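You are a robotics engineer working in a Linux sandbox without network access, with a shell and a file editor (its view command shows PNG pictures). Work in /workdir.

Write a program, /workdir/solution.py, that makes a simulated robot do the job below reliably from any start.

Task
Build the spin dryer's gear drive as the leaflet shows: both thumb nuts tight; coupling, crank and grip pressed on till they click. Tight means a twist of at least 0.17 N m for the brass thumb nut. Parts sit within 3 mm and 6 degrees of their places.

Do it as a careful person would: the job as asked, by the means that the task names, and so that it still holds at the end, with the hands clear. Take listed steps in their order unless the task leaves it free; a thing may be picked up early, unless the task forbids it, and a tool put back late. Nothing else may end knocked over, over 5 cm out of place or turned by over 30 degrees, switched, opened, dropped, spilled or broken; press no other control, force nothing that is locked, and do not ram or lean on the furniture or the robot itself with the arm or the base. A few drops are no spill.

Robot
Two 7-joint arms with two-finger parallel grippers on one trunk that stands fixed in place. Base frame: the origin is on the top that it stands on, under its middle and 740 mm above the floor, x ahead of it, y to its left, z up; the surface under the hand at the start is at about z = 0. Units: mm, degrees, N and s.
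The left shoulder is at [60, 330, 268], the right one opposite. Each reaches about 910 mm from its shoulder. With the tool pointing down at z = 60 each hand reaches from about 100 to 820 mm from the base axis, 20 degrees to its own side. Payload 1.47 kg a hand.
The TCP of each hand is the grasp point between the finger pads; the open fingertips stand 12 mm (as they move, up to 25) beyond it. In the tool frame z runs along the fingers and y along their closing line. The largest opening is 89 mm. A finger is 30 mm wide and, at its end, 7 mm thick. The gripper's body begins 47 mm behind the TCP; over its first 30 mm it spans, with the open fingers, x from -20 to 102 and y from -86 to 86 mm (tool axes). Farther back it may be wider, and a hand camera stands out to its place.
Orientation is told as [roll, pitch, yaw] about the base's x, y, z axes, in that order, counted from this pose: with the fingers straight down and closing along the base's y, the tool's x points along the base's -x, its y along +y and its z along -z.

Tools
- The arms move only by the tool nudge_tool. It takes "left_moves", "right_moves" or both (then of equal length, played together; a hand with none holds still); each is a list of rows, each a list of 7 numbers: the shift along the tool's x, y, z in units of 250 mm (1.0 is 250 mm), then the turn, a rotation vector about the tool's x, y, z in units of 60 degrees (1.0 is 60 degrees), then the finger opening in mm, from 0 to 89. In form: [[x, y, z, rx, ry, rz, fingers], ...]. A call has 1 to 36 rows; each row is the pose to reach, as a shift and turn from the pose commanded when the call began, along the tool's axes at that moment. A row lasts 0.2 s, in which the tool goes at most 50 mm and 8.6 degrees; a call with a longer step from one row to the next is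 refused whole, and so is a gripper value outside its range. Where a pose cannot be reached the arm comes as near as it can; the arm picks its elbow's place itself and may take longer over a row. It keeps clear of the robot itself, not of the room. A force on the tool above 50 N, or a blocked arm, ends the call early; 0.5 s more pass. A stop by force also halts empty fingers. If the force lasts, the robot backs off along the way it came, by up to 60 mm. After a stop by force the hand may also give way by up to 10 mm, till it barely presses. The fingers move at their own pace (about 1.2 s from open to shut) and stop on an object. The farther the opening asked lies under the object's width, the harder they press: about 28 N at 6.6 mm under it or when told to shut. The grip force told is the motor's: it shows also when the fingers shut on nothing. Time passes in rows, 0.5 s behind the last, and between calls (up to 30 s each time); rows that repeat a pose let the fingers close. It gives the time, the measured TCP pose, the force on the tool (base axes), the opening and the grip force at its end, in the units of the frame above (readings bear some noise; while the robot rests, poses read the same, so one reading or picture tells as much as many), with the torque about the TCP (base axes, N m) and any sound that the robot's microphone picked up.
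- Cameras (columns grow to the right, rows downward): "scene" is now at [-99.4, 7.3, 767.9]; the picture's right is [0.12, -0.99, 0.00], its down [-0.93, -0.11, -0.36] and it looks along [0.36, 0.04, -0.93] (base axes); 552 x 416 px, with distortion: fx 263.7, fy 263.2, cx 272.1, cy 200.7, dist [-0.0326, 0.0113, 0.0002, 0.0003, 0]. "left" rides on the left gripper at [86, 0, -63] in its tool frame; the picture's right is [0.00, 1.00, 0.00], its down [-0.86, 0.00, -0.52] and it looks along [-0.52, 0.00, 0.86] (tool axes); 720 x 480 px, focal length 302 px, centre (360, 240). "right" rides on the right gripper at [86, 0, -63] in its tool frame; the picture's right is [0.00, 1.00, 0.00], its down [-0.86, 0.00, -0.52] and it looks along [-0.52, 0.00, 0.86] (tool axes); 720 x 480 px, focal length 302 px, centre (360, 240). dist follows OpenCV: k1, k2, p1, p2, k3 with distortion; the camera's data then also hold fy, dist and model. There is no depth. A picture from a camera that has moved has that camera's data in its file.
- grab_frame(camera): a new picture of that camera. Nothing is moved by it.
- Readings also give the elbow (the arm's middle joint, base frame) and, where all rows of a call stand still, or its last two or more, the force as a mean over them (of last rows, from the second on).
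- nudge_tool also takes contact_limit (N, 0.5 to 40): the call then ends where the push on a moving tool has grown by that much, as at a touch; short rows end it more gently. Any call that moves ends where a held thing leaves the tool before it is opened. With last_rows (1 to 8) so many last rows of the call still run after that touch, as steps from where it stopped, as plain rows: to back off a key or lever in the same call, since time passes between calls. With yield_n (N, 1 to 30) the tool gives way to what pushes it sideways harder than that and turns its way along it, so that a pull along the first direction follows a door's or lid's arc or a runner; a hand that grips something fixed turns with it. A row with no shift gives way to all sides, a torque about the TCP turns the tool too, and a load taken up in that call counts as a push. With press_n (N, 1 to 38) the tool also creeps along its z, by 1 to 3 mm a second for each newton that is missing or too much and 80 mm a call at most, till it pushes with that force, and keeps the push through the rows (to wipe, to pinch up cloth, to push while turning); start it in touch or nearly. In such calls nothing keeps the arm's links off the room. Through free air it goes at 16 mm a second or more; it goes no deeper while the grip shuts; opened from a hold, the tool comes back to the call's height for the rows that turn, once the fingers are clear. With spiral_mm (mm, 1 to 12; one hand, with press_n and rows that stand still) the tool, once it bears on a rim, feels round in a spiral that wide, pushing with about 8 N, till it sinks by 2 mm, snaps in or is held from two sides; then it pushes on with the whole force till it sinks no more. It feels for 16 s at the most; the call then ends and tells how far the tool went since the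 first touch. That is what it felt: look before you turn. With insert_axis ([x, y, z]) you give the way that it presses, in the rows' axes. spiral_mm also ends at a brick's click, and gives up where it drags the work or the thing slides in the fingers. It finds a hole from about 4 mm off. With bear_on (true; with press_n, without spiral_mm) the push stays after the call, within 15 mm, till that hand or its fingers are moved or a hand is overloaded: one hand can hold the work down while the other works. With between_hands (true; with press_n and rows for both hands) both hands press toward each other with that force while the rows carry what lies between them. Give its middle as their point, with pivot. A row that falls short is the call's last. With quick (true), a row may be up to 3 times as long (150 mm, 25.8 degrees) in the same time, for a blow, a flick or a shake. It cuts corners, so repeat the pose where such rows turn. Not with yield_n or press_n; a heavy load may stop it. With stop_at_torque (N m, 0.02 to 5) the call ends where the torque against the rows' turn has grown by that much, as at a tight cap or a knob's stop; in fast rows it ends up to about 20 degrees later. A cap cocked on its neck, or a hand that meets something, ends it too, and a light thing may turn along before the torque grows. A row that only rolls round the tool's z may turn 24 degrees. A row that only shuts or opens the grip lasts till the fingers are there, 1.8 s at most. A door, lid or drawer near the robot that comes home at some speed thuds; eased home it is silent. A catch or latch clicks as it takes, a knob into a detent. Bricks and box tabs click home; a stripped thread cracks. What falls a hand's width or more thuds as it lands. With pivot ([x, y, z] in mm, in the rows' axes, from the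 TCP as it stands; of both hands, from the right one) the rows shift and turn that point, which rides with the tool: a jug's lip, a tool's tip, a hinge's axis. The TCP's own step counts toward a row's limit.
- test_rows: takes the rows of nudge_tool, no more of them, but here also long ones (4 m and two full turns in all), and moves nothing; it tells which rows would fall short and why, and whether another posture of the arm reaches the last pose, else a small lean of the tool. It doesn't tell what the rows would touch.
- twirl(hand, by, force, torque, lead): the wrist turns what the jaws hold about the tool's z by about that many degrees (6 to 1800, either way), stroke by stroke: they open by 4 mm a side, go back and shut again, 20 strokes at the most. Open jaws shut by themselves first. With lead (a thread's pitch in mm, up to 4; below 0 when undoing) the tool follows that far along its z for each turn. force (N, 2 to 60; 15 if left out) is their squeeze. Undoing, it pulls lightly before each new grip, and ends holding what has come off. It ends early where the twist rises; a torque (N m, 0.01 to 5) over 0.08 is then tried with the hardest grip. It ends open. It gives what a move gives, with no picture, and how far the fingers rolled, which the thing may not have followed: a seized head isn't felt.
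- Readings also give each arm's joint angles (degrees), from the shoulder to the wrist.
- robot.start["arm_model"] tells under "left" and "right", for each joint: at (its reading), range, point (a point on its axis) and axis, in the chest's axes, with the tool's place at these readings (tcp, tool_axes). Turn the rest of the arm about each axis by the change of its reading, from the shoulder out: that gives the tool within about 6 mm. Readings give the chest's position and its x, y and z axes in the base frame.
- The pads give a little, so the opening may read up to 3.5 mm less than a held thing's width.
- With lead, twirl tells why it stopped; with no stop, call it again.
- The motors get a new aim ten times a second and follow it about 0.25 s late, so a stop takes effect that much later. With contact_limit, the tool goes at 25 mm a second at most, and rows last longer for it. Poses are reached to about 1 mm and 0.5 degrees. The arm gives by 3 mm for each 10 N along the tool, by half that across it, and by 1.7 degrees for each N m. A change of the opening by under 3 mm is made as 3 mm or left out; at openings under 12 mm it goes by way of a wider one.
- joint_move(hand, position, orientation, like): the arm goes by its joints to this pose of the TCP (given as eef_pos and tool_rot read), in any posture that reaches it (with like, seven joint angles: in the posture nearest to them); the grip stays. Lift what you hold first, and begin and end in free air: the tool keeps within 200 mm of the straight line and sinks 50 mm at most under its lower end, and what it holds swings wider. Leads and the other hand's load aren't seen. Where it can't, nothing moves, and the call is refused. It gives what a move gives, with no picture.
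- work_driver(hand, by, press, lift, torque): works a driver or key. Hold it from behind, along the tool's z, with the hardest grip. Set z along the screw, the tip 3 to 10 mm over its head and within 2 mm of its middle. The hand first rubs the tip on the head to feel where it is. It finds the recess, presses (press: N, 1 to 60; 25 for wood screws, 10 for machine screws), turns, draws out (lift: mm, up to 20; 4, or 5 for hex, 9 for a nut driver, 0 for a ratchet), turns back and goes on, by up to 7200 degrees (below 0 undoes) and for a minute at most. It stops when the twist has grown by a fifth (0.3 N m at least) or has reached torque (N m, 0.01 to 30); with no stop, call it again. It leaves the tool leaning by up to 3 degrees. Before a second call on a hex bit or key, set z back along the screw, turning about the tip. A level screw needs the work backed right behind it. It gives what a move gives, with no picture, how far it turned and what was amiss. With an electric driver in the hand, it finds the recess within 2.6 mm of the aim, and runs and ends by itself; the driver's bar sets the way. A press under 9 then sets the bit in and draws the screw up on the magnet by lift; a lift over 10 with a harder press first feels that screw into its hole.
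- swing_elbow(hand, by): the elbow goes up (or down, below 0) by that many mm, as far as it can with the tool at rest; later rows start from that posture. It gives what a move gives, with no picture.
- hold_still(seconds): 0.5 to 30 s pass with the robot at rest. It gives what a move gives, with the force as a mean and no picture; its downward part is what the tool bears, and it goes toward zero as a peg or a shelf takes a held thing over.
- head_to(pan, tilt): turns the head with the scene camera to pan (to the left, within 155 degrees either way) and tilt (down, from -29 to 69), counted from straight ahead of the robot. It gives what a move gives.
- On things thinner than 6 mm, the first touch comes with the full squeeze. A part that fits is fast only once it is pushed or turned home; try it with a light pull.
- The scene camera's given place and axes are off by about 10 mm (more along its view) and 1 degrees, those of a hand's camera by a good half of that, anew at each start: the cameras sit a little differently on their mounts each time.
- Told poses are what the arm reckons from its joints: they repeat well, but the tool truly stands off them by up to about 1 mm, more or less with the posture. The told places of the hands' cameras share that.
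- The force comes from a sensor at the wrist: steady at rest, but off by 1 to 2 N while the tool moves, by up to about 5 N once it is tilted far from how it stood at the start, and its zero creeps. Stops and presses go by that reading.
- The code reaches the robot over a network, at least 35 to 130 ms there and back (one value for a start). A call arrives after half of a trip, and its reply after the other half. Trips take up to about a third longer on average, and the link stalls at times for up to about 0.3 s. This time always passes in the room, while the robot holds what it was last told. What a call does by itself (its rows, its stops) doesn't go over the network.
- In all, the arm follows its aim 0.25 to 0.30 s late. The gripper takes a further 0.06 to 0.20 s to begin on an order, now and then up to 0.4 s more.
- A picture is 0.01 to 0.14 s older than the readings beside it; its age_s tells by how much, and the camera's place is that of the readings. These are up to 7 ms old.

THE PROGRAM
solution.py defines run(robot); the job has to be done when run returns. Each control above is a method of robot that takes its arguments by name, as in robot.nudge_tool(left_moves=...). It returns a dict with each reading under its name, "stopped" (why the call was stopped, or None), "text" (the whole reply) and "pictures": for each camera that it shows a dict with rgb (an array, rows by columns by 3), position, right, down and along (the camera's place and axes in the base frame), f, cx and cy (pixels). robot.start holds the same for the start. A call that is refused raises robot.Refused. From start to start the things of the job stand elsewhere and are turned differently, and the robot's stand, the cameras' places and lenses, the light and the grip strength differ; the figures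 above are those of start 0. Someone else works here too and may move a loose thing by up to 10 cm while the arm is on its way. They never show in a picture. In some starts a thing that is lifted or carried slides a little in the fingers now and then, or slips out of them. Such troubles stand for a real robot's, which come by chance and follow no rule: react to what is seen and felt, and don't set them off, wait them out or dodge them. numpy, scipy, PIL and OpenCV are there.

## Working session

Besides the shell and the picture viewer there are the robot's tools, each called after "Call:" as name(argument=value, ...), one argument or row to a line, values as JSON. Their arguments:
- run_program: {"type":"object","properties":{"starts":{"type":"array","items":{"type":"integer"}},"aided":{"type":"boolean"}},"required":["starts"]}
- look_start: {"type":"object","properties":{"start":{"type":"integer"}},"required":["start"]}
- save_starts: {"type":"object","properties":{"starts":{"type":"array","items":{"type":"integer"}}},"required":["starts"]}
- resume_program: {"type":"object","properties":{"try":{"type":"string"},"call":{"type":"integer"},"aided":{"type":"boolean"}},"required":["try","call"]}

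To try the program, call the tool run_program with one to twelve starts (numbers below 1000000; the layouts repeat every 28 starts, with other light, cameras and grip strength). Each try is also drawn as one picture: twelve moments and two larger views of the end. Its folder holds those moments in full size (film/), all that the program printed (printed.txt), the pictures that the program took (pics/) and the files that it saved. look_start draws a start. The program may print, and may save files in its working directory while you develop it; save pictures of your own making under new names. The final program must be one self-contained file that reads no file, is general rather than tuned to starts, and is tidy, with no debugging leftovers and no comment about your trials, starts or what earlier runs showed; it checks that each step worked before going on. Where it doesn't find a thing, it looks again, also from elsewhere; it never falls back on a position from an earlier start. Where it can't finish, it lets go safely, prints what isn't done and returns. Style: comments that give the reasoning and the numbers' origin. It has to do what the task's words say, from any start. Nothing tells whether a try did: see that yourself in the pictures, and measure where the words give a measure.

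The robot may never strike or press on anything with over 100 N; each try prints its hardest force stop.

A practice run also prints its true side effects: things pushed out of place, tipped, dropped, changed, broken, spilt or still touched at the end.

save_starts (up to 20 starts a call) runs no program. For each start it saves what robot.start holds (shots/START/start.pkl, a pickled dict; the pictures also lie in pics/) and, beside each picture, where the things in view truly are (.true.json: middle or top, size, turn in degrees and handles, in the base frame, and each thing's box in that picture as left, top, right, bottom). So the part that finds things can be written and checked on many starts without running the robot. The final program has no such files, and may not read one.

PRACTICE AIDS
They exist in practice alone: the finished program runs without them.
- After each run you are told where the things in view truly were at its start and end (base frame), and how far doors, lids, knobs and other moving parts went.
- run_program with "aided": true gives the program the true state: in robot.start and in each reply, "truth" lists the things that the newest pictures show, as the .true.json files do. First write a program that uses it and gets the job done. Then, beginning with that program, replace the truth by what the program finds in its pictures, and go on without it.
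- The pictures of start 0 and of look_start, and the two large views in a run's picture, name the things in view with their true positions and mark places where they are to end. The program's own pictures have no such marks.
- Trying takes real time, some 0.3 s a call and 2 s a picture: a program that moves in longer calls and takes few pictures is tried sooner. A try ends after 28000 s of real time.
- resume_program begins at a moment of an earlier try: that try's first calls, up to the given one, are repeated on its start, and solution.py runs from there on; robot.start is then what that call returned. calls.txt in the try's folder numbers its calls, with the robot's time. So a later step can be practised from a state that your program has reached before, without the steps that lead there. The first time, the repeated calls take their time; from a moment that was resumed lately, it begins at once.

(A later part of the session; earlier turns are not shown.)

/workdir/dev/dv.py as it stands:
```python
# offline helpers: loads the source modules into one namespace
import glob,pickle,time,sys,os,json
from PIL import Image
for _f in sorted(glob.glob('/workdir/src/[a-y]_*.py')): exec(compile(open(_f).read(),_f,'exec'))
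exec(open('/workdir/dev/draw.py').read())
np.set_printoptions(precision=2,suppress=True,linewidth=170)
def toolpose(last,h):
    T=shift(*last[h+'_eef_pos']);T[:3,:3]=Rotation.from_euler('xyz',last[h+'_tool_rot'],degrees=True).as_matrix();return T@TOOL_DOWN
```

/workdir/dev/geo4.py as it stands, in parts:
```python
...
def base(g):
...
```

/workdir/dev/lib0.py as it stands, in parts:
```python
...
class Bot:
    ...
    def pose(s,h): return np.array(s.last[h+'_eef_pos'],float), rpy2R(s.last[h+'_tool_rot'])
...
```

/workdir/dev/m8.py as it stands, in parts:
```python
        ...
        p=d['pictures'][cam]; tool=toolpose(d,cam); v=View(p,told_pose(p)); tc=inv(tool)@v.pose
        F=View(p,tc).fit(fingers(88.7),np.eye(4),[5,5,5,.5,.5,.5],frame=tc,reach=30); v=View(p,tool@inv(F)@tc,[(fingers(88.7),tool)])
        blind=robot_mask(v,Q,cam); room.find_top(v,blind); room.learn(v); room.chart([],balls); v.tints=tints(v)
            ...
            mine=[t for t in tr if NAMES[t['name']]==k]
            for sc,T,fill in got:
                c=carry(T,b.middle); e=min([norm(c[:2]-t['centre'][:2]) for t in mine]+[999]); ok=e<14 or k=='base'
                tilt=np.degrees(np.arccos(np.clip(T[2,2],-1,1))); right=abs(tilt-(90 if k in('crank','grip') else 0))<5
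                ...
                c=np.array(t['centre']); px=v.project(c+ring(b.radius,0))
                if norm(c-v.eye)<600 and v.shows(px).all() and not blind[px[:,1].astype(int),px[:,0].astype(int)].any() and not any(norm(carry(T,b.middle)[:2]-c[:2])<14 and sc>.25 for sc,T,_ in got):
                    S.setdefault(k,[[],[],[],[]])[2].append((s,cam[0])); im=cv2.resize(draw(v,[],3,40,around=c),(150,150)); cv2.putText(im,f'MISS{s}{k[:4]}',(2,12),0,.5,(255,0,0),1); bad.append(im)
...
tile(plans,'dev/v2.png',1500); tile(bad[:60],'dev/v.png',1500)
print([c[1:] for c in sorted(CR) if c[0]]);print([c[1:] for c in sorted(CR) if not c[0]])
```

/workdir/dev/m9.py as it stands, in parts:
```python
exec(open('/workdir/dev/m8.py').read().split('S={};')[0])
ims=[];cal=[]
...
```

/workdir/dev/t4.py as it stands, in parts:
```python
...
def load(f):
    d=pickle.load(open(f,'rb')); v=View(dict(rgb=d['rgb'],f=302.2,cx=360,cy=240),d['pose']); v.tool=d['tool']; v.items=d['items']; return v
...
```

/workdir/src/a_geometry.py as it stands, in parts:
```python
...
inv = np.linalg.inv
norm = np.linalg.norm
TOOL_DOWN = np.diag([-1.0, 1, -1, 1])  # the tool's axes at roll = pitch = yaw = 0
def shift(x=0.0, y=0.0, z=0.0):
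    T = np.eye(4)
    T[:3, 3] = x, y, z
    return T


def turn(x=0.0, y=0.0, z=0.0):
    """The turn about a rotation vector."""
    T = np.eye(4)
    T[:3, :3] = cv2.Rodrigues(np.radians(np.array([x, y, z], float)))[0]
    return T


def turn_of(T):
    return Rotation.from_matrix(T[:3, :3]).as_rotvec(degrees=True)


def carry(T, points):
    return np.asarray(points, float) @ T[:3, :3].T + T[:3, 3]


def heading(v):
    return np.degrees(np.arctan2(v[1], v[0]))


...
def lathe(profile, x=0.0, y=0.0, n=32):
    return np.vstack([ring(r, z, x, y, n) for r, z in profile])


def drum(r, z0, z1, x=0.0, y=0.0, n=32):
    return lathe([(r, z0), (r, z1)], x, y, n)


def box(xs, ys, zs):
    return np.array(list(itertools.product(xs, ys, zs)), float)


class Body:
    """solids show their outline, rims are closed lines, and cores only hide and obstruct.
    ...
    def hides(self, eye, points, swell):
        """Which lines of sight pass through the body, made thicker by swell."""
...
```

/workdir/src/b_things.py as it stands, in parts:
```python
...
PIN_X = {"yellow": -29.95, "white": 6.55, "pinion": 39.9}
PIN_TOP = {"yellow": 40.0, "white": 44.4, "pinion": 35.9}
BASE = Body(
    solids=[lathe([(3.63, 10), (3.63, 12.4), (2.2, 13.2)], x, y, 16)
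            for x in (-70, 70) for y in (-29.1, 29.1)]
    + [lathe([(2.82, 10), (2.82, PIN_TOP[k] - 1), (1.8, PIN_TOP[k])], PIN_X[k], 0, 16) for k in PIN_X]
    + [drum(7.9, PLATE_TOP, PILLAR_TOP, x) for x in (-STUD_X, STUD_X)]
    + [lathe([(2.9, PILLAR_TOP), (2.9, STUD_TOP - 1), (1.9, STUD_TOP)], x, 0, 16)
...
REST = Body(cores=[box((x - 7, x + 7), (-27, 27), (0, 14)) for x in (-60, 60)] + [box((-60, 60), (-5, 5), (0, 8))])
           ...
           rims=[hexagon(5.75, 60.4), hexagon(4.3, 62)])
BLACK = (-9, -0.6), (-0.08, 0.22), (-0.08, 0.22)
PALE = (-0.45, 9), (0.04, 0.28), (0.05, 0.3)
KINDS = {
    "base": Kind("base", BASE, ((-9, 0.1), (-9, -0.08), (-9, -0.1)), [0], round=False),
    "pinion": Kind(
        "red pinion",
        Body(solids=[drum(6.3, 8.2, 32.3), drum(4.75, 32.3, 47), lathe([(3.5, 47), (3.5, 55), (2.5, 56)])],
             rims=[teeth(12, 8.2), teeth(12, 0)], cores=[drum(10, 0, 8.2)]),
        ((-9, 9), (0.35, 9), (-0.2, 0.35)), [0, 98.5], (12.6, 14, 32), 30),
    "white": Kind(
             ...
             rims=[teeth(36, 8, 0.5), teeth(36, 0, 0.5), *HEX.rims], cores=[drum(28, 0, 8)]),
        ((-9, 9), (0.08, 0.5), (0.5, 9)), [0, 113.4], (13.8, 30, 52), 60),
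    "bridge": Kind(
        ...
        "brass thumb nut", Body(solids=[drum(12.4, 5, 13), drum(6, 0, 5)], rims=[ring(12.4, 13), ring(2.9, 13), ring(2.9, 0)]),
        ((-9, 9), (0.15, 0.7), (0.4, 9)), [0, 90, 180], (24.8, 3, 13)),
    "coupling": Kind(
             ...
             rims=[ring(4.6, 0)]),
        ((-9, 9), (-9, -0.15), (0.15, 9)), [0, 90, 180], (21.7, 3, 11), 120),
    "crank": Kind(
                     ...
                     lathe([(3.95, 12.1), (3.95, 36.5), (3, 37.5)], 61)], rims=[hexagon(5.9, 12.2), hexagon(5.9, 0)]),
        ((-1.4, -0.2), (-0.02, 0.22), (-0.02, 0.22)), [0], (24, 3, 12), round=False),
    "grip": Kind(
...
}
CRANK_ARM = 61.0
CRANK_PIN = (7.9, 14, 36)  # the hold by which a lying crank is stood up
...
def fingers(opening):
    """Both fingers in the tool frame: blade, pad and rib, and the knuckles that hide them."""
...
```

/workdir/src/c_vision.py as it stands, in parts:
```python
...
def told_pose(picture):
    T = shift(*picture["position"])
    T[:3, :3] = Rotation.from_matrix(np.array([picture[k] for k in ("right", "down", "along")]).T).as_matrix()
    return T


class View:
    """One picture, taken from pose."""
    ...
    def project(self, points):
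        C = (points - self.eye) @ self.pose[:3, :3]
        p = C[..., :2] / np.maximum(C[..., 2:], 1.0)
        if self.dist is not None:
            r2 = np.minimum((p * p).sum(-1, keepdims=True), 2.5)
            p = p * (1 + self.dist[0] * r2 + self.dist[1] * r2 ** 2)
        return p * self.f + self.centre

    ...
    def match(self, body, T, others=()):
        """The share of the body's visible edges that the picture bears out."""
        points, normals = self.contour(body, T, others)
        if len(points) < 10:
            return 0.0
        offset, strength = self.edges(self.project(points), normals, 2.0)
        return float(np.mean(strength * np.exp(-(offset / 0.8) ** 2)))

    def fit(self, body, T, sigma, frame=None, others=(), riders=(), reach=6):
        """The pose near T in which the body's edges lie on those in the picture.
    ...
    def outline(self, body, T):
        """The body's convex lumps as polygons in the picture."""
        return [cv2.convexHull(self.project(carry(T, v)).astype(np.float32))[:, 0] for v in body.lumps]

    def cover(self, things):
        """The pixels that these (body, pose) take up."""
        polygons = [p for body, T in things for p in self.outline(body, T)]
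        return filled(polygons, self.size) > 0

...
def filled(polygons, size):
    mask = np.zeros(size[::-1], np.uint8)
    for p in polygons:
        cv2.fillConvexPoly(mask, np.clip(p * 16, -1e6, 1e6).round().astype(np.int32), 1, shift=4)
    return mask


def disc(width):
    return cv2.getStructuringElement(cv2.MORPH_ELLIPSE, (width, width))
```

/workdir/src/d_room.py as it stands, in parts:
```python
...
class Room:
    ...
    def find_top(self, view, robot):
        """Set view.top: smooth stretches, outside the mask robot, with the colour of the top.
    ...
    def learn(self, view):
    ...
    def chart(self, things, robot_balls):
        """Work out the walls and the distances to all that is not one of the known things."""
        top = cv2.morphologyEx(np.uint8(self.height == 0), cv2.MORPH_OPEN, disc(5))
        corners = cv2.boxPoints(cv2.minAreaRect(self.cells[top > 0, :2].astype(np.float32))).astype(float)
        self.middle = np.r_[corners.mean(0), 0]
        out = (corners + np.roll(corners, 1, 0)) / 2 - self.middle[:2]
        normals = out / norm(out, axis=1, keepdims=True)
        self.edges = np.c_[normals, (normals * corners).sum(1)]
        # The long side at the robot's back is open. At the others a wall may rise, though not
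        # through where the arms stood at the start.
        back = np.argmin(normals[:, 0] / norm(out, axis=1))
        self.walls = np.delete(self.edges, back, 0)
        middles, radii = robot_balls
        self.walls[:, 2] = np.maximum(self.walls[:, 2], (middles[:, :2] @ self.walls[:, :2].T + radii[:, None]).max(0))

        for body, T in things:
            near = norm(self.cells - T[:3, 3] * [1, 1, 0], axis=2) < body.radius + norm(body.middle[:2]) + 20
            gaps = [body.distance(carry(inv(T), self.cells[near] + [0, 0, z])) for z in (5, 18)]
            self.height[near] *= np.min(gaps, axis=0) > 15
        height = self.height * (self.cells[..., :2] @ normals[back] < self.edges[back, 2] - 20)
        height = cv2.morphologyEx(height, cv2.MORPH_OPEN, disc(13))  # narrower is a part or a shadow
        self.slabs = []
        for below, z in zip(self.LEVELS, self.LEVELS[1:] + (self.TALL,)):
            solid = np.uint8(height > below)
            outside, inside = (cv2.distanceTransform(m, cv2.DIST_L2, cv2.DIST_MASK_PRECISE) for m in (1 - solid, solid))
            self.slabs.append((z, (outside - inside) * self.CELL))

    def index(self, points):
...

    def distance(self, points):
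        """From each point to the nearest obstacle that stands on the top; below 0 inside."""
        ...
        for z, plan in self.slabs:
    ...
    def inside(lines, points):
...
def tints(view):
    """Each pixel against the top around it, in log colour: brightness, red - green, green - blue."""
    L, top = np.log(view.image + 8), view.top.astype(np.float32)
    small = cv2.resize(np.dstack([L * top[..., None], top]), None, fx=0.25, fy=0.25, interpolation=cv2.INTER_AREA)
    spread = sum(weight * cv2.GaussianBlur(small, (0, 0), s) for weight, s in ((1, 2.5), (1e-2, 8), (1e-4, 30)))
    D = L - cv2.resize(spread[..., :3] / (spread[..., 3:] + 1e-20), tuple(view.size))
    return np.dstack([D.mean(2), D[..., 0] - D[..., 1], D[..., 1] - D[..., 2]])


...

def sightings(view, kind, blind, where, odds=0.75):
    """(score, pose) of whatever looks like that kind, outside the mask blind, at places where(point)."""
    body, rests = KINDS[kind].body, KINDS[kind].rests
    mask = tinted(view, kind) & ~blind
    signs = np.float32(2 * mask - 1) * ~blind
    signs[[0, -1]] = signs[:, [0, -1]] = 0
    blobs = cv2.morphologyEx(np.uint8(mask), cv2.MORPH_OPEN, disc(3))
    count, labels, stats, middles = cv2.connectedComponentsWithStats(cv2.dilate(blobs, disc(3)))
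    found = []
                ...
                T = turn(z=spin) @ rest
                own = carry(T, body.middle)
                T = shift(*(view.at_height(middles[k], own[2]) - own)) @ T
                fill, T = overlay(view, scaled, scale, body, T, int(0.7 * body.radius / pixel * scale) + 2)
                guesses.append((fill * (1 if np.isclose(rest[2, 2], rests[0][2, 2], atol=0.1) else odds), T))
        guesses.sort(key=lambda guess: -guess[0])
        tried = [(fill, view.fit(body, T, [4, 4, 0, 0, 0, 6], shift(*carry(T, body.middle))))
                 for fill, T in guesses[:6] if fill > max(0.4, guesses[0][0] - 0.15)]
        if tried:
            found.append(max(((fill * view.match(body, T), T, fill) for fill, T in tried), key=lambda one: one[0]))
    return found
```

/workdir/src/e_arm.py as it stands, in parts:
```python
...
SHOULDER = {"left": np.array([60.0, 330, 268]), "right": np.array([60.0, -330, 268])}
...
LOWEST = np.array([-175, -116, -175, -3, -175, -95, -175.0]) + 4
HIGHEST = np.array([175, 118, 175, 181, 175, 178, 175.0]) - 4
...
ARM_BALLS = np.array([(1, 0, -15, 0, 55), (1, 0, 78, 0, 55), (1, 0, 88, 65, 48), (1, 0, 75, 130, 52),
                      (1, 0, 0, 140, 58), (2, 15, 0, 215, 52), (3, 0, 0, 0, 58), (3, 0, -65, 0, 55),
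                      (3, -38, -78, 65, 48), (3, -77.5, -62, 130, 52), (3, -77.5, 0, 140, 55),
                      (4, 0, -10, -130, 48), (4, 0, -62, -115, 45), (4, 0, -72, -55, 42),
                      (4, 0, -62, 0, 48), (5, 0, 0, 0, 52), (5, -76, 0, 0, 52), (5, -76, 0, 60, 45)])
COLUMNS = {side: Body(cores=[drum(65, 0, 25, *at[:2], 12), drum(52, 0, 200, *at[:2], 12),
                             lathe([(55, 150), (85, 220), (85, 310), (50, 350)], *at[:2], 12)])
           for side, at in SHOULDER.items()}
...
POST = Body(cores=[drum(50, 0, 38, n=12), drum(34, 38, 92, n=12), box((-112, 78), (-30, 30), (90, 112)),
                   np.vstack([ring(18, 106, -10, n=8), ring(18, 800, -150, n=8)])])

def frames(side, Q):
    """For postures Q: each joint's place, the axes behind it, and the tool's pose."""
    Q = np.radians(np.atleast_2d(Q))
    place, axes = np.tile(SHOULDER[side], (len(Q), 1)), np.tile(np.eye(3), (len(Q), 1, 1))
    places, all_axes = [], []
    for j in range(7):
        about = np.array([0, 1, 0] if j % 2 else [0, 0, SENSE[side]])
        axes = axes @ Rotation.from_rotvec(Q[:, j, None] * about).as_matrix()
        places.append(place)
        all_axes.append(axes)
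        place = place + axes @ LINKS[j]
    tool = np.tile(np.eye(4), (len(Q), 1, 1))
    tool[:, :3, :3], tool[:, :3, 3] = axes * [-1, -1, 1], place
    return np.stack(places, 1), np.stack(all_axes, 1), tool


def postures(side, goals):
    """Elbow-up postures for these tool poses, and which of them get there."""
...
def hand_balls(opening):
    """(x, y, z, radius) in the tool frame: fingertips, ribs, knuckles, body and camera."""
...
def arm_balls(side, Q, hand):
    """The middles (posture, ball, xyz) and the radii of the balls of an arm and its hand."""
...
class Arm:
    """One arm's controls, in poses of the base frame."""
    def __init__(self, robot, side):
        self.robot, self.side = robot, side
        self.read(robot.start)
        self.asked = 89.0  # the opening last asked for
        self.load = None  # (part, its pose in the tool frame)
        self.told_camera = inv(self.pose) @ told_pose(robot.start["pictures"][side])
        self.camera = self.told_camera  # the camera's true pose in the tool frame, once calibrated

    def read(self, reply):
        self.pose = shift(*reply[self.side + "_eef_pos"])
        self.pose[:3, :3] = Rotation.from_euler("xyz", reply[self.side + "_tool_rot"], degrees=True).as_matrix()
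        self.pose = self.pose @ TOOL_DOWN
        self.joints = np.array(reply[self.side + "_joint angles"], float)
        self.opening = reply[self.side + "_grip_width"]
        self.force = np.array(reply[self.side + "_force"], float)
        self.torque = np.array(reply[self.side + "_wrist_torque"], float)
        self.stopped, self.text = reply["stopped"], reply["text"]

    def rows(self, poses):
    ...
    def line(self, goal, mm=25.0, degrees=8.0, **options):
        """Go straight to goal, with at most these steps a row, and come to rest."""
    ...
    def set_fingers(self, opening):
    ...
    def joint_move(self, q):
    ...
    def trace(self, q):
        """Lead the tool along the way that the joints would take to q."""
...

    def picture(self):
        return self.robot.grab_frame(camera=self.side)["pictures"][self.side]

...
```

View /workdir/dev/v.png

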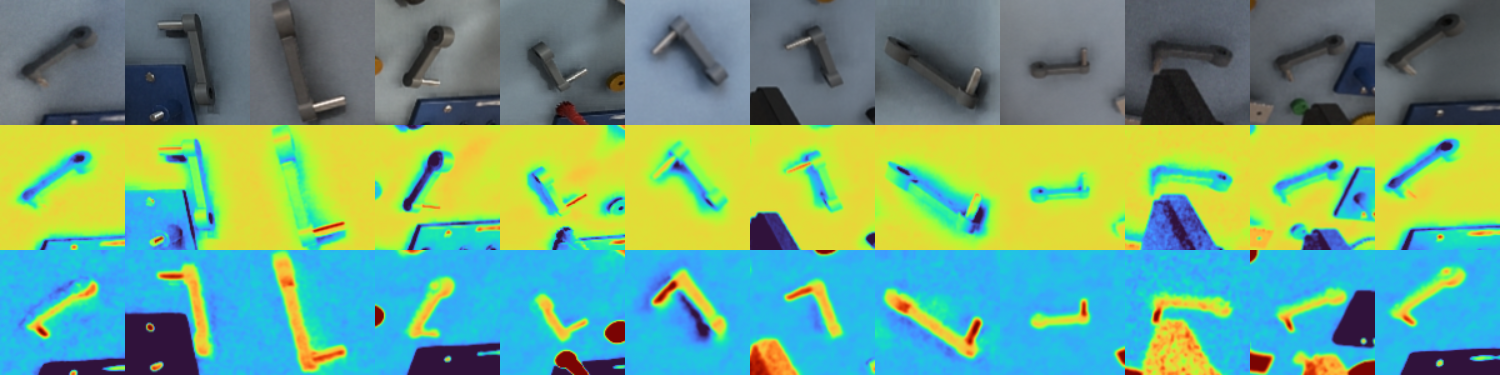

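```bash
cd /workdir && python - <<'E'
s=open('src/b_things.py').read()
for a,b in [("BLACK = (-9, -0.6), (-0.08, 0.22), (-0.08, 0.22)","BLACK = (-9, -0.45), (-0.02, 0.45), (-0.08, 0.08)"),
("PALE = (-0.45, 9), (0.04, 0.28), (0.05, 0.3)","PALE = (-0.6, 9), (0.13, 0.55), (-0.08, 0.08)"),
("((-9, 0.1), (-9, -0.08), (-9, -0.1))","((-9, 0.2), (-9, -0.2), (-0.2, 0.2))"),
("((-9, 9), (0.35, 9), (-0.2, 0.35))","((-9, 9), (0.4, 9), (-9, -0.12))"),
("((-9, 9), (0.08, 0.5), (0.5, 9))","((-9, 9), (0.65, 9), (0.15, 9))"),
("((-9, 9), (0.15, 0.7), (0.4, 9))","((-9, 9), (0.6, 9), (0.03, 9))"),
("((-9, 9), (-9, -0.15), (0.15, 9))","((-9, 9), (-0.3, 0.45), (0.17, 9))"),
("((-1.4, -0.2), (-0.02, 0.22), (-0.02, 0.22))","((-1.4, 9), (0.07, 0.45), (-0.08, 0.08))")]:
    assert a in s,a; s=s.replace(a,b)
open('src/b_things.py','w').write(s)
s=open('src/d_room.py').read()
s=s.replace('brightness, red - green, green - blue."""','brightness, warmth and greenness."""')
s=s.replace("    return np.dstack([D.mean(2), D[..., 0] - D[..., 1], D[..., 1] - D[..., 2]])","    return cv2.GaussianBlur(D, (0, 0), 0.6) @ np.float32([[1 / 3, 1, -0.5], [1 / 3, 0, 1], [1 / 3, -1, -0.5]])")
s=s.replace('''        if tried:
            found.append(max(((fill * view.match(body, T), T, fill) for fill, T in tried), key=lambda one: one[0]))''','''        if tried:
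            score, T = max(((fill * view.match(body, T), T) for fill, T in tried), key=lambda one: one[0])
            if in_sight(view, body, T, blind):  # else it may be a piece of something else
                found.append((score, T))''')
s=s.replace('''def sightings(''','''def in_sight(view, body, T, blind):
    shape = cv2.dilate(filled([p + 200 for p in view.outline(body, T)], view.size + 400), disc(7)) > 0
    return np.pad(blind, 200, constant_values=True)[shape].sum() < 0.07 * shape.sum()


def sightings(''')
s=s.replace("self.walls = np.delete(self.edges, back, 0)","self.walls = np.delete(self.edges, back, 0) + [0, 0, 15]  # the top's rim isn't in its mask")
open('src/d_room.py','w').write(s)

s=open('src/e_arm.py').read()
s=s.replace('''COLUMNS = {side: Body(cores=[drum(65, 0, 25, *at[:2], 12), drum(52, 0, 200, *at[:2], 12),
                             lathe([(55, 150), (85, 220), (85, 310), (50, 350)], *at[:2], 12)])''','''UPPER_ARM, WRIST = slice(0, 5), slice(len(ARM_BALLS) - 3, None)  # the latter with the hand
COLUMNS = {side: Body(cores=[drum(65, 0, 25, *at[:2], 12), drum(52, 0, 200, *at[:2], 12),
                             lathe([(52, 150), (65, 220), (65, 310), (40, 325)], *at[:2], 12)])''')
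s=s.replace('''

def frames(side, Q):''','''STAND = [(body, np.eye(4)) for body in (POST, *COLUMNS.values())]


def frames(side, Q):''')
s=s.replace('''        self.side, self.robot''','XX')
s=s.replace('''        self.robot, self.side = robot, side
        self.read(robot.start)
''','''        self.robot, self.side = robot, side
        self.clicked = False  # whether a click was heard since this was last reset
        self.read(robot.start)
''')
s=s.replace('''        self.camera = self.told_camera  # the camera's true pose in the tool frame, once calibrated
''','''        self.camera = self.told_camera  # the camera's true pose in the tool frame, once calibrated
        self.trust = 0.0  # how well the fingers' outline bore that pose out
''')
s=s.replace('''        self.stopped, self.text = reply["stopped"], reply["text"]
''','''        self.stopped = reply["stopped"]
        heard = [line for line in reply["text"].splitlines() if line.startswith("heard")]
        self.clicked |= any(word in line for line in heard for word in ("snap", "click"))
''')
a=s.index('    def picture(self)')
s=s[:a]+'''    def off(self, goal):
        """Whether the tool has stayed clearly short of goal."""
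        miss = inv(self.pose) @ goal
        return norm(miss[:3, 3]) > 4 or norm(turn_of(miss)) > 3

    def look(self, picture=None):
        picture = picture or self.robot.grab_frame(camera=self.side)["pictures"][self.side]
        if self.trust < 0.92 and not self.load:
            self.calibrate(View(picture, self.told_camera))
        tool = told_pose(picture) @ inv(self.told_camera)
        view = View(picture, tool @ self.camera, [(fingers(self.opening), tool)])
        view.tool = tool
        return view

    def calibrate(self, view):
        """Find where the camera truly sits from the outline of the fingers in its picture."""
        body = fingers(self.opening)
        # Its told place is off by about 5 mm and half a degree, which is more than one fit finds.
        guesses = [self.told_camera @ inv(self.camera)] + [shift(*at) for at in box(*[(-6, 6)] * 3)]
        for guess in guesses:
            T = view.fit(body, guess, [5, 5, 5, 0.5, 0.5, 0.5], self.told_camera, reach=30)
            if view.match(body, T) > self.trust:
                self.camera, self.trust = inv(T) @ self.told_camera, view.match(body, T)
            if self.trust > 0.88:
                break
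'''
open('src/e_arm.py','w').write(s)
E
cat > src/f_bench.py <<'E'

# ---------------------------------------------------------------------------------------------
# The bench: what stands where, and safe ways for the arms between it
# ---------------------------------------------------------------------------------------------

class Trouble(Exception):
    """A step did not work."""


class Part:
    def __init__(self, key):
        self.key, self.kind, self.body = key, KINDS[key], KINDS[key].body
        self.pose = None  # None while it is in a hand or not found
        self.last_place = None  # where it was last known to be
        self.fallen = False  # whether it may have come to rest in an unusual way
        self.placed = False  # whether it is on its pin
        self.done = False

    def lose(self, place):
        self.pose, self.last_place, self.placed = None, np.array(place), False


def above(T, by):
    """Backed off from a tool pose, half way between straight up and back along the fingers."""
    way = np.array([0, 0, 1]) - T[:3, 2]
    return shift(*by * way / norm(way)) @ T


class Bench:
    ROOMY = 25.0  # mm of air that make a way through the room safe; more earns nothing
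    RISE = 80.0  # from this far above, the hand comes down to its work in a straight line

    def __init__(self, robot):
        self.robot = robot
        self.arms = {side: Arm(robot, side) for side in SHOULDER}
        self.room = Room()
        self.base = Part("base")
        self.parts = [Part(key) for key in ORDER]
        self.rest = []  # (body, pose) of the bridge's rest, once seen
        self.shunned = []  # (side, tool pose) that proved hard to get to

    def other(self, arm):
        return self.arms["left" if arm.side == "right" else "right"]

    def things(self, but=()):
        return [(p.body, p.pose) for p in [self.base] + self.parts if p.pose is not None and p not in but] + self.rest

    def hand(self, arm):
        """The balls of a hand as it is now, with its load."""
        balls = hand_balls(max(arm.opening, 12))
        if arm.load:
            part, held = arm.load
            corners = carry(held, np.vstack([v[::max(1, len(v) // 12)] for v in part.body.lumps]))
            balls = np.vstack([balls, np.c_[corners, np.full(len(corners), 2.0)]])
        return balls

    def air(self, side, Q, hand, but=(), close=False):
        """The air round each ball in each posture; the other arm's column counts, not its links.

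        In close work things are known to a millimetre, so air round the fingers counts fourfold.
        """
        middles, radii = arm_balls(side, Q, hand)

        def gaps(things, middles=middles, radii=radii):
            flat = middles.reshape(-1, 3)
            least = np.min([body.distance(carry(inv(T), flat)) for body, T in things], axis=0)
            return least.reshape(middles.shape[:2]) - radii

        air = middles[..., 2] - radii
        if close:
            air = np.where(radii > 15, 2 * air, np.inf)  # the holds keep the fingertips off the top
        if self.things(but):
            air = np.minimum(air, gaps(self.things(but)) * (np.where(radii > 15, 2, 4) if close else 1))
        air = np.minimum(air, self.room.distance(middles) - radii)
        air[:, UPPER_ARM] = np.inf  # it stays above all but the leaflet, and far from that
        air = np.minimum(air, self.room.inside(self.room.walls, middles) - radii)
        air = np.minimum(air, gaps([thing for thing in STAND if thing[0] is not COLUMNS[side]]))
        own = norm(middles[:, WRIST, None] - middles[:, None, UPPER_ARM], axis=-1) - radii[UPPER_ARM]
        air[:, WRIST] = np.min([air[:, WRIST], own.min(2) - radii[WRIST],
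                                gaps([(COLUMNS[side], np.eye(4))], middles[:, WRIST], radii[WRIST])], axis=0)
        return air

    def between(self, side, Q, hand, Q_other, hand_other):
        """The air between each posture of one arm and the nearest of the other arm's postures."""
        a, ra = arm_balls(side, Q, hand)
        b, rb = arm_balls("left" if side == "right" else "right", Q_other, hand_other)
        least = np.full(len(a), np.inf)
        for middles in b:
            least = np.minimum(least, (norm(a[:, :, None] - middles, axis=-1) - ra[:, None] - rb).min((1, 2)))
        return least

    def rate(self, side, goals, opening, but=()):
        """The worth of working at each tool pose: about the air there and on the way down, in mm."""
        Q, reached = postures(side, [above(T, up * self.RISE) for T in goals for up in (0, 0.25, 1)])
        air = np.full(len(Q), -999.0)
        if reached.any():
            air[reached] = self.air(side, Q[reached], hand_balls(opening), but, close=True).min(1)
        air = np.minimum(air.reshape(-1, 3).min(1), self.ROOMY)
        # Prefer joints far from their ends, an arm that isn't stretched and a wrist that is bent.
        ends = np.minimum(Q - LOWEST, HIGHEST - Q)[:, [3, 5, 6]] - [0, 0, 10]
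        slack = np.c_[ends, Q[:, 3] - 55, np.abs(Q[:, 5]) - 20].min(1).reshape(-1, 3).min(1)
        worth = np.where(air > 0, air * np.interp(slack, [-20, 0, 20], [0.1, 0.4, 1]) + slack / 100 + 0.3, air)
        for shunned_side, U in self.shunned:
            worth -= [30 * (side == shunned_side and norm(T[:3, 3] - U[:3, 3]) < 30
                            and norm(turn_of(inv(U) @ T)) < 25) for T in goals]
        return worth

    @staticmethod
    def sweep(corners):
        """Postures every 3 degrees (10 of the wrist's roll) along a way by the joints."""
        return np.vstack([np.linspace(a, b, int(np.abs((b - a) / [3, 3, 3, 3, 5, 5, 10]).max()) + 2)
                          for a, b in zip(corners, corners[1:])])

    def routes(self, arm, goal):
        """Ways to goal as lists of postures: direct, over the top, or drawn in while swinging round."""
        def raised(T, z):
            return shift(z=max(z - T[2, 3], 0)) @ T

        def at_reach(T, reach, z):
            out = T[:2, 3] - SHOULDER[arm.side][:2]
            at = SHOULDER[arm.side][:2] + out * reach / norm(out)
            return shift(*at, z) @ turn(z=heading(-T[:2, 0])) @ TOOL_DOWN

        start = arm.pose
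        vias = [[]] + [[raised(start, z), raised(goal, z)] for z in (150, 200)]
        for z in (200, 280, 360):
            for reach in (450, 350, 250):
                a, b = at_reach(start, reach, z), at_reach(goal, reach, z)
                vias += [[a], [b], [a, b], [raised(start, z), a, b, raised(goal, z)]]
            vias.append([raised(start, z), raised(goal, z)])
        Q, reached = postures(arm.side, [T for via in vias for T in via + [goal]])
        for end, via in zip(np.cumsum([len(via) + 1 for via in vias]), vias):
            if reached[end - len(via) - 1:end].all():
                yield [arm.joints] + list(Q[end - len(via) - 1:end])

    def best_route(self, arm, goal, mind_other):
        hand, other = self.hand(arm), self.other(arm)
        best, most = None, -np.inf
        for route in self.routes(arm, goal):
            Q = self.sweep(route)
            air = self.air(arm.side, Q, hand)
            # Its two ends may be tight; away from them each ball is to get clear.
            middles = arm_balls(arm.side, Q, hand)[0]
            due = np.minimum(*(air[k] - 2 + 0.15 * norm(middles - middles[k], axis=2) for k in (0, -1)))
            spare = (air - np.minimum(due, self.ROOMY)).min()
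            if mind_other:
                air = self.between(arm.side, Q, hand, other.joints, self.hand(other))
                spare = min(spare, air.min() - min(self.ROOMY, air[0] - 2))
            if spare > most:
                best, most = route, spare
            if spare > -3:
                break
        if best is None or most < -20:
            raise Trouble(f"the {arm.side} arm finds no free way")
        return best

    def make_room(self, arm, Q):
        """Move the other arm out of the way of these postures of arm."""
        idle, Q = self.other(arm), np.vstack([arm.joints, Q])
        hands = self.hand(idle), self.hand(arm)
        now = self.between(idle.side, idle.joints, hands[0], Q, hands[1])[0]
        if now > 40:
            return
        spots = [shift(*SHOULDER[idle.side][:2]) @ turn(z=a) @ shift(reach, 0, z) @ turn(z=180) @ TOOL_DOWN
                 for a in range(-165, 166, 15) for reach, z in ((230, 350), (330, 350), (330, 200))]
        P, reached = postures(idle.side, spots)
        apart = self.between(idle.side, P, hands[0], Q[::2], hands[1])
        worth = (4 * np.minimum(apart, 50) + 0.3 * np.minimum(apart, 200) - 0.1 * np.abs(P[:, 0] - idle.joints[0])
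                 + 8 * np.minimum(self.air(idle.side, P, hands[0]).min(1), self.ROOMY))
        for k in [k for k in np.argsort(-worth) if reached[k] and apart[k] > max(now + 5, 10)][:8]:
            try:
                route = self.best_route(idle, spots[k], mind_other=True)
            except Trouble:
                continue
            return self.follow(idle, route)
        if now < 10:
            raise Trouble(f"the {idle.side} arm can't make room")

    def follow(self, arm, route):
        for goal in route[1:]:
            start = arm.joints
            if np.abs(goal - start).max() < 0.5:
                continue
            # joint_move takes only legs that keep near their straight line.
            legs = int(np.abs((goal - start) / [55, 40, 90, 60, 90, 70, 400]).max()) + 1
            for q in np.linspace(start, goal, legs + 1)[1:]:
                try:
                    arm.joint_move(q)
                except self.robot.Refused:
                    arm.trace(q)
                if arm.stopped or arm.off(frames(arm.side, q)[2][0]):
                    raise Trouble(f"the {arm.side} arm did not get there: {arm.stopped}")

    def travel(self, arm, goal, up=0.0):
        """Go through free air to up above goal, with room made for going on down."""
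        try:
            route = self.best_route(arm, above(goal, up), mind_other=False)
            self.make_room(arm, np.vstack([self.sweep(route), postures(arm.side, goal)[0]]))
            self.follow(arm, route)
        except Trouble:
            if not (arm.load and arm.stopped):  # a lost load says nothing against the pose
                self.shunned.append((arm.side, goal))
            raise
E
cat > src/g_search.py <<'E'

# ---------------------------------------------------------------------------------------------
# Looking round
# ---------------------------------------------------------------------------------------------

class Lookout(Bench):
    SURE = 0.27  # the least score of a sighting that counts

    def __init__(self, robot):
        super().__init__(robot)
        balls = [arm_balls(side, arm.joints, self.hand(arm)) for side, arm in self.arms.items()]
        self.first_balls = np.vstack([b[0][0] for b in balls]), np.concatenate([b[1] for b in balls])
        self.mirages = []  # (key, place) of sightings that a close look did not bear out

    def robot_mask(self, view, arm=None):
        """The pixels that the robot takes up in a picture of that arm's camera, or the scene's."""
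        mask = np.uint8(view.cover(view.hiding + STAND))
        for one in self.arms.values():
            middles, radii = arm_balls(one.side, one.joints, self.hand(one))
            depths = (middles[0] - view.eye) @ view.pose[:3, 2]
            for pixel, r, depth in list(zip(view.project(middles[0]), radii, depths))[:WRIST.start if one is arm else None]:
                if depth > 1.2 * r and np.abs(pixel).max() < 3000:
                    cv2.circle(mask, tuple(map(int, pixel)), int(1.1 * r * view.f[0] / depth), 1, -1)
        return mask > 0

    def study(self, arm, picture=None):
        """A hand camera's picture, with the top and the tints worked out."""
        view = arm.look(picture)
        view.blind = self.robot_mask(view, arm)
        self.room.find_top(view, view.blind)
        view.tints = tints(view)
        return view

    def scan_scene(self, picture=None):
        picture = picture or self.robot.grab_frame(camera="scene")["pictures"]["scene"]
        view = View(picture, told_pose(picture))
        self.room.find_top(view, self.robot_mask(view))
        self.room.learn(view)
        self.chart()

    def chart(self):
        self.room.chart(self.things() + STAND, self.first_balls)

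    def spot(self, view, parts, near=None):
        """(score, key, pose) of what a picture shows of these parts, apart from the other things."""
        others = self.things(but=parts)
        if any(p.key == "bridge" for p in parts):
            others = [thing for thing in others if thing[0] is not REST]

        def where(point):
            return (self.room.inside(self.room.edges, point) > 10 and norm(point - view.eye) < 680
                    and (near is None or norm((point - near)[:2]) < 130))

        return [(score, key, T) for key, odds in {p.key: 0.9 if p.fallen else 0.75 for p in parts}.items()
                for score, T in sightings(view, key, view.blind, where, odds)
                if score > self.SURE and not overlaps(KINDS[key].body, T, others)]

    def assign(self, seen, parts):
        """Give each of these parts the best sighting that no better one explains."""
        taken, left = [], list(parts)
        for score, key, T in sorted(seen, key=lambda one: -one[0]):
            body = KINDS[key].body
            if overlaps(body, T, taken):
                continue
            taken.append((body, T))
            alike = [p for p in left if p.key == key]
            if alike:
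                part = min(alike, key=lambda p: 0 if p.last_place is None else norm(p.last_place - T[:3, 3]))
                part.pose = T
                left.remove(part)
                if key == "bridge" and T[2, 3] > 10:
                    self.rest = [(REST, shift(z=-T[2, 3]) @ T)]
        return left

    def viewpoints(self, cells):
        """Tool poses high over the bench, and how well each would show each cell."""
        points = []
        for side, arm in self.arms.items():
            poses = [shift(*SHOULDER[side][:2]) @ turn(z=a) @ shift(reach, 0, z) @ turn(z=yaw) @ TOOL_DOWN
                     for a in range(-180, 180, 20) for reach in (280, 400, 520, 640) for z in (240, 330)
                     for yaw in range(0, 360, 60)]
            poses = [T for T in poses if self.room.inside(self.room.edges, T[:3, 3]) > 30]
            for T, q, reached in zip(poses, *postures(side, poses)):
                if reached:
                    x, y, depth = carry(inv(T @ arm.camera), cells).T
                    # The picture spans 1.19 by 0.79 to each side; the fingers fill its lower middle.
                    shown = (abs(x) < 1.05 * depth) & (y > -0.68 * depth) & (y < np.where(abs(x) > 0.75 * depth, 0.6, 0.08) * depth)
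                    points.append((arm, T, q, shown * np.clip((640 - norm([x, y, depth], axis=0)) / 200, 0, 1)))
        return points

    def search(self, views=()):
        """Look from one place after another till all missing parts are found."""
        held = [arm.load[0] for arm in self.arms.values() if arm.load]
        missing = [p for p in [self.base] + self.parts if p.pose is None and p not in held]
        cells = self.room.cells[::8, ::8].reshape(-1, 3)
        cells = cells[self.room.inside(self.room.edges, cells) > -100] + [0, 0, 10]
        points, unseen, seen, views = self.viewpoints(cells), np.ones(len(cells)), [], list(views)
        for _ in range(16):
            for part in missing:
                part.pose = None
            for view in views:
                seen += [(score * (0.5 if any(key == k and norm(T[:3, 3] - at) < 15 for k, at in self.mirages) else 1), key, T)
                         for score, key, T in self.spot(view, missing)]
                self.room.learn(view)
            left = self.assign([one for one in seen if one[0] > self.SURE], missing)
            self.chart()
            if not left:
                return
            # A moved or fallen part is near its last place; at first the parts lie round the middle.
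            likely = sum(1 / (1 + (norm(cells - self.room.middle, axis=1) / 450) ** 4) if p.last_place is None
                         else 1 / (1 + (norm((cells - p.last_place)[:, :2], axis=1) / 130) ** 3) for p in left)
            likely *= unseen * (self.room.inside(self.room.edges, cells) > 0)
            arm, shown = self.go_to_look(points, cells, likely)
            unseen *= 1 - 0.9 * shown
            views = [self.study(arm)]
        raise Trouble("not found: " + ", ".join(p.kind.name for p in left))

    def go_to_look(self, points, cells, likely):
        """Take a free hand to the viewpoint that shows the most of the likely cells."""
        choices = []
        for arm, T, q, shown in sorted(points, key=lambda point: -point[3] @ likely):
            if not arm.load and self.air(arm.side, q, self.hand(arm)).min() > 20:
                eye = (T @ arm.camera)[:3, 3]
                shown = shown * ~np.any([body.hides(eye, cells, 15) for body, _ in STAND], axis=0)
                choices.append((shown @ likely / (1 + np.abs(q - arm.joints)[:6].max() / 300), arm, T, shown))
                if len(choices) == 80:
                    break
        for _, arm, T, shown in sorted(choices, key=lambda choice: -choice[0]):
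            try:
                self.travel(arm, T)
                return arm, shown
            except Trouble:
                continue
        raise Trouble("no hand can get anywhere to look")

    def survey(self):
        self.scan_scene(self.robot.start["pictures"]["scene"])
        views = [self.study(arm, self.robot.start["pictures"][side]) for side, arm in self.arms.items()]
        for view in views:
            self.room.learn(view)
        self.chart()
        for arm in self.arms.values():
            arm.set_fingers(50)  # narrower fingers hide less, and need less room
        self.search(views)
        self.scan_scene()
        self.look_at_base()

    def look_at_base(self):
        """Measure the base from close by; only its pins tell its two ends apart."""
        poses = [shift(*self.base.pose[:2, 3], 150) @ turn(z=yaw) @ shift(x=20) @ TOOL_DOWN
                 for yaw in heading(self.base.pose[:, 0]) + np.array([60, 90, 120, 240, 270, 300])]
        choices = [(worth, side, T) for side, arm in self.arms.items()
                   for worth, T in zip(self.rate(side, poses, arm.opening), poses)]
        for _, side, T in sorted(choices, key=lambda choice: -choice[0])[:6]:
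            try:
                self.travel(self.arms[side], T)
            except Trouble:
                continue
            view, others = self.arms[side].look(), self.things([self.base])
            U = view.fit(BASE, self.base.pose, [5, 5, 0, 0, 0, 3], others=others, reach=15)
            ends = [view.fit(BASE, U @ turn(z=a), [1, 1, 0, 0, 0, 1], others=others) for a in (0, 180)]
            pins = [view.match(PINS, U, others) for U in ends]
            if max(pins) > min(pins) + 0.1:
                self.base.pose = ends[np.argmax(pins)]
                return
        raise Trouble("the base can't be made out")


def overlaps(body, T, things):
    """Whether a body stands where one of these things is."""
    middles = carry(T, [v.mean(0) for v in body.lumps])
    return any(other.distance(carry(inv(U), middles)).min() < 3
               or body.distance(carry(inv(T) @ U, [v.mean(0) for v in other.lumps])).min() < 3 for other, U in things)
E
python - <<'E'
s=open('/workdir/src/b_things.py').read()
s=s.replace('''BASE = Body(''','''PINS = Body(solids=[lathe([(2.82, 10), (2.82, PIN_TOP[k] - 1), (1.8, PIN_TOP[k])], PIN_X[k], 0, 16) for k in PIN_X])
BASE = Body(''').replace('''    + [lathe([(2.82, 10), (2.82, PIN_TOP[k] - 1), (1.8, PIN_TOP[k])], PIN_X[k], 0, 16) for k in PIN_X]
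''','''    + PINS.solids
''')
s=s.replace('''CRANK_ARM = 61.0''','''ORDER = ("pinion", "white", "spacer", "yellow", "bridge", "nut", "nut", "coupling", "crank", "grip")  # the leaflet's
CRANK_ARM = 61.0''')
open('/workdir/src/b_things.py','w').write(s)
s=open('/workdir/dev/m8.py').read()
s=s.replace("for sc,T,fill in got:\n","for sc,T in got:\n                fill=1\n").replace("for sc,T,_ in got)","for sc,T in got)").replace("print([c[1:] for c in sorted(CR) if c[0]]);print([c[1:] for c in sorted(CR) if not c[0]])","")
s=s.replace("F=View(p,tc).fit(fingers(88.7),np.eye(4),[5,5,5,.5,.5,.5],frame=tc,reach=30); v=View(p,tool@inv(F)@tc,[(fingers(88.7),tool)])","a=Arm(type('R',(),{'start':d}),cam); v=a.look(p); a.trust<.86 and print(s,cam,a.trust)")
open('/workdir/dev/m8.py','w').write(s)
E
cd /workdir; python dev/m8.py
```

```text
10 left 0.8572821119415612
1.2256195545196533
pinion 18 ok [0.3  0.31 0.36 0.38 0.4  0.4  0.42 0.43] false [] 
  miss [] wrong rest []
white 18 ok [0.36 0.47 0.48 0.55 0.55 0.61 0.62 0.65] false [0.1  0.21] 
  miss [] wrong rest []
crank 14 ok [0.2  0.35 0.43 0.46 0.51 0.53 0.54 0.55] false [0.22 0.22 0.23 0.24 0.25 0.26 0.3  0.33] 
  miss [(1, 'r')] wrong rest []
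grip 23 ok [0.34 0.49 0.54 0.54 0.55 0.57 0.59 0.61] false [0.21 0.24 0.24 0.24 0.25 0.27 0.29 0.32] 
  miss [] wrong rest []
spacer 24 ok [0.6  0.6  0.61 0.61 0.62 0.62 0.64 0.65] false [0.13 0.15 0.22 0.25 0.26 0.34] 
  miss [] wrong rest []
base 20 ok [0.28 0.36 0.44 0.45 0.45 0.46 0.46 0.51] false [] 
  miss [] wrong rest []
nut 58 ok [0.65 0.71 0.71 0.72 0.72 0.73 0.73 0.74] false [] 
  miss [] wrong rest []
coupling 27 ok [0.4  0.44 0.46 0.47 0.49 0.49 0.5  0.5 ] false [] 
  miss [] wrong rest []
bridge 20 ok [0.35 0.53 0.55 0.58 0.58 0.6  0.61 0.62] false [0.05 0.08 0.1  0.17 0.18 0.25] 
  miss [] wrong rest []
yellow 13 ok [0.29 0.51 0.55 0.56 0.57 0.58 0.59 0.59] false [0.06] 
  miss [] wrong rest []
```

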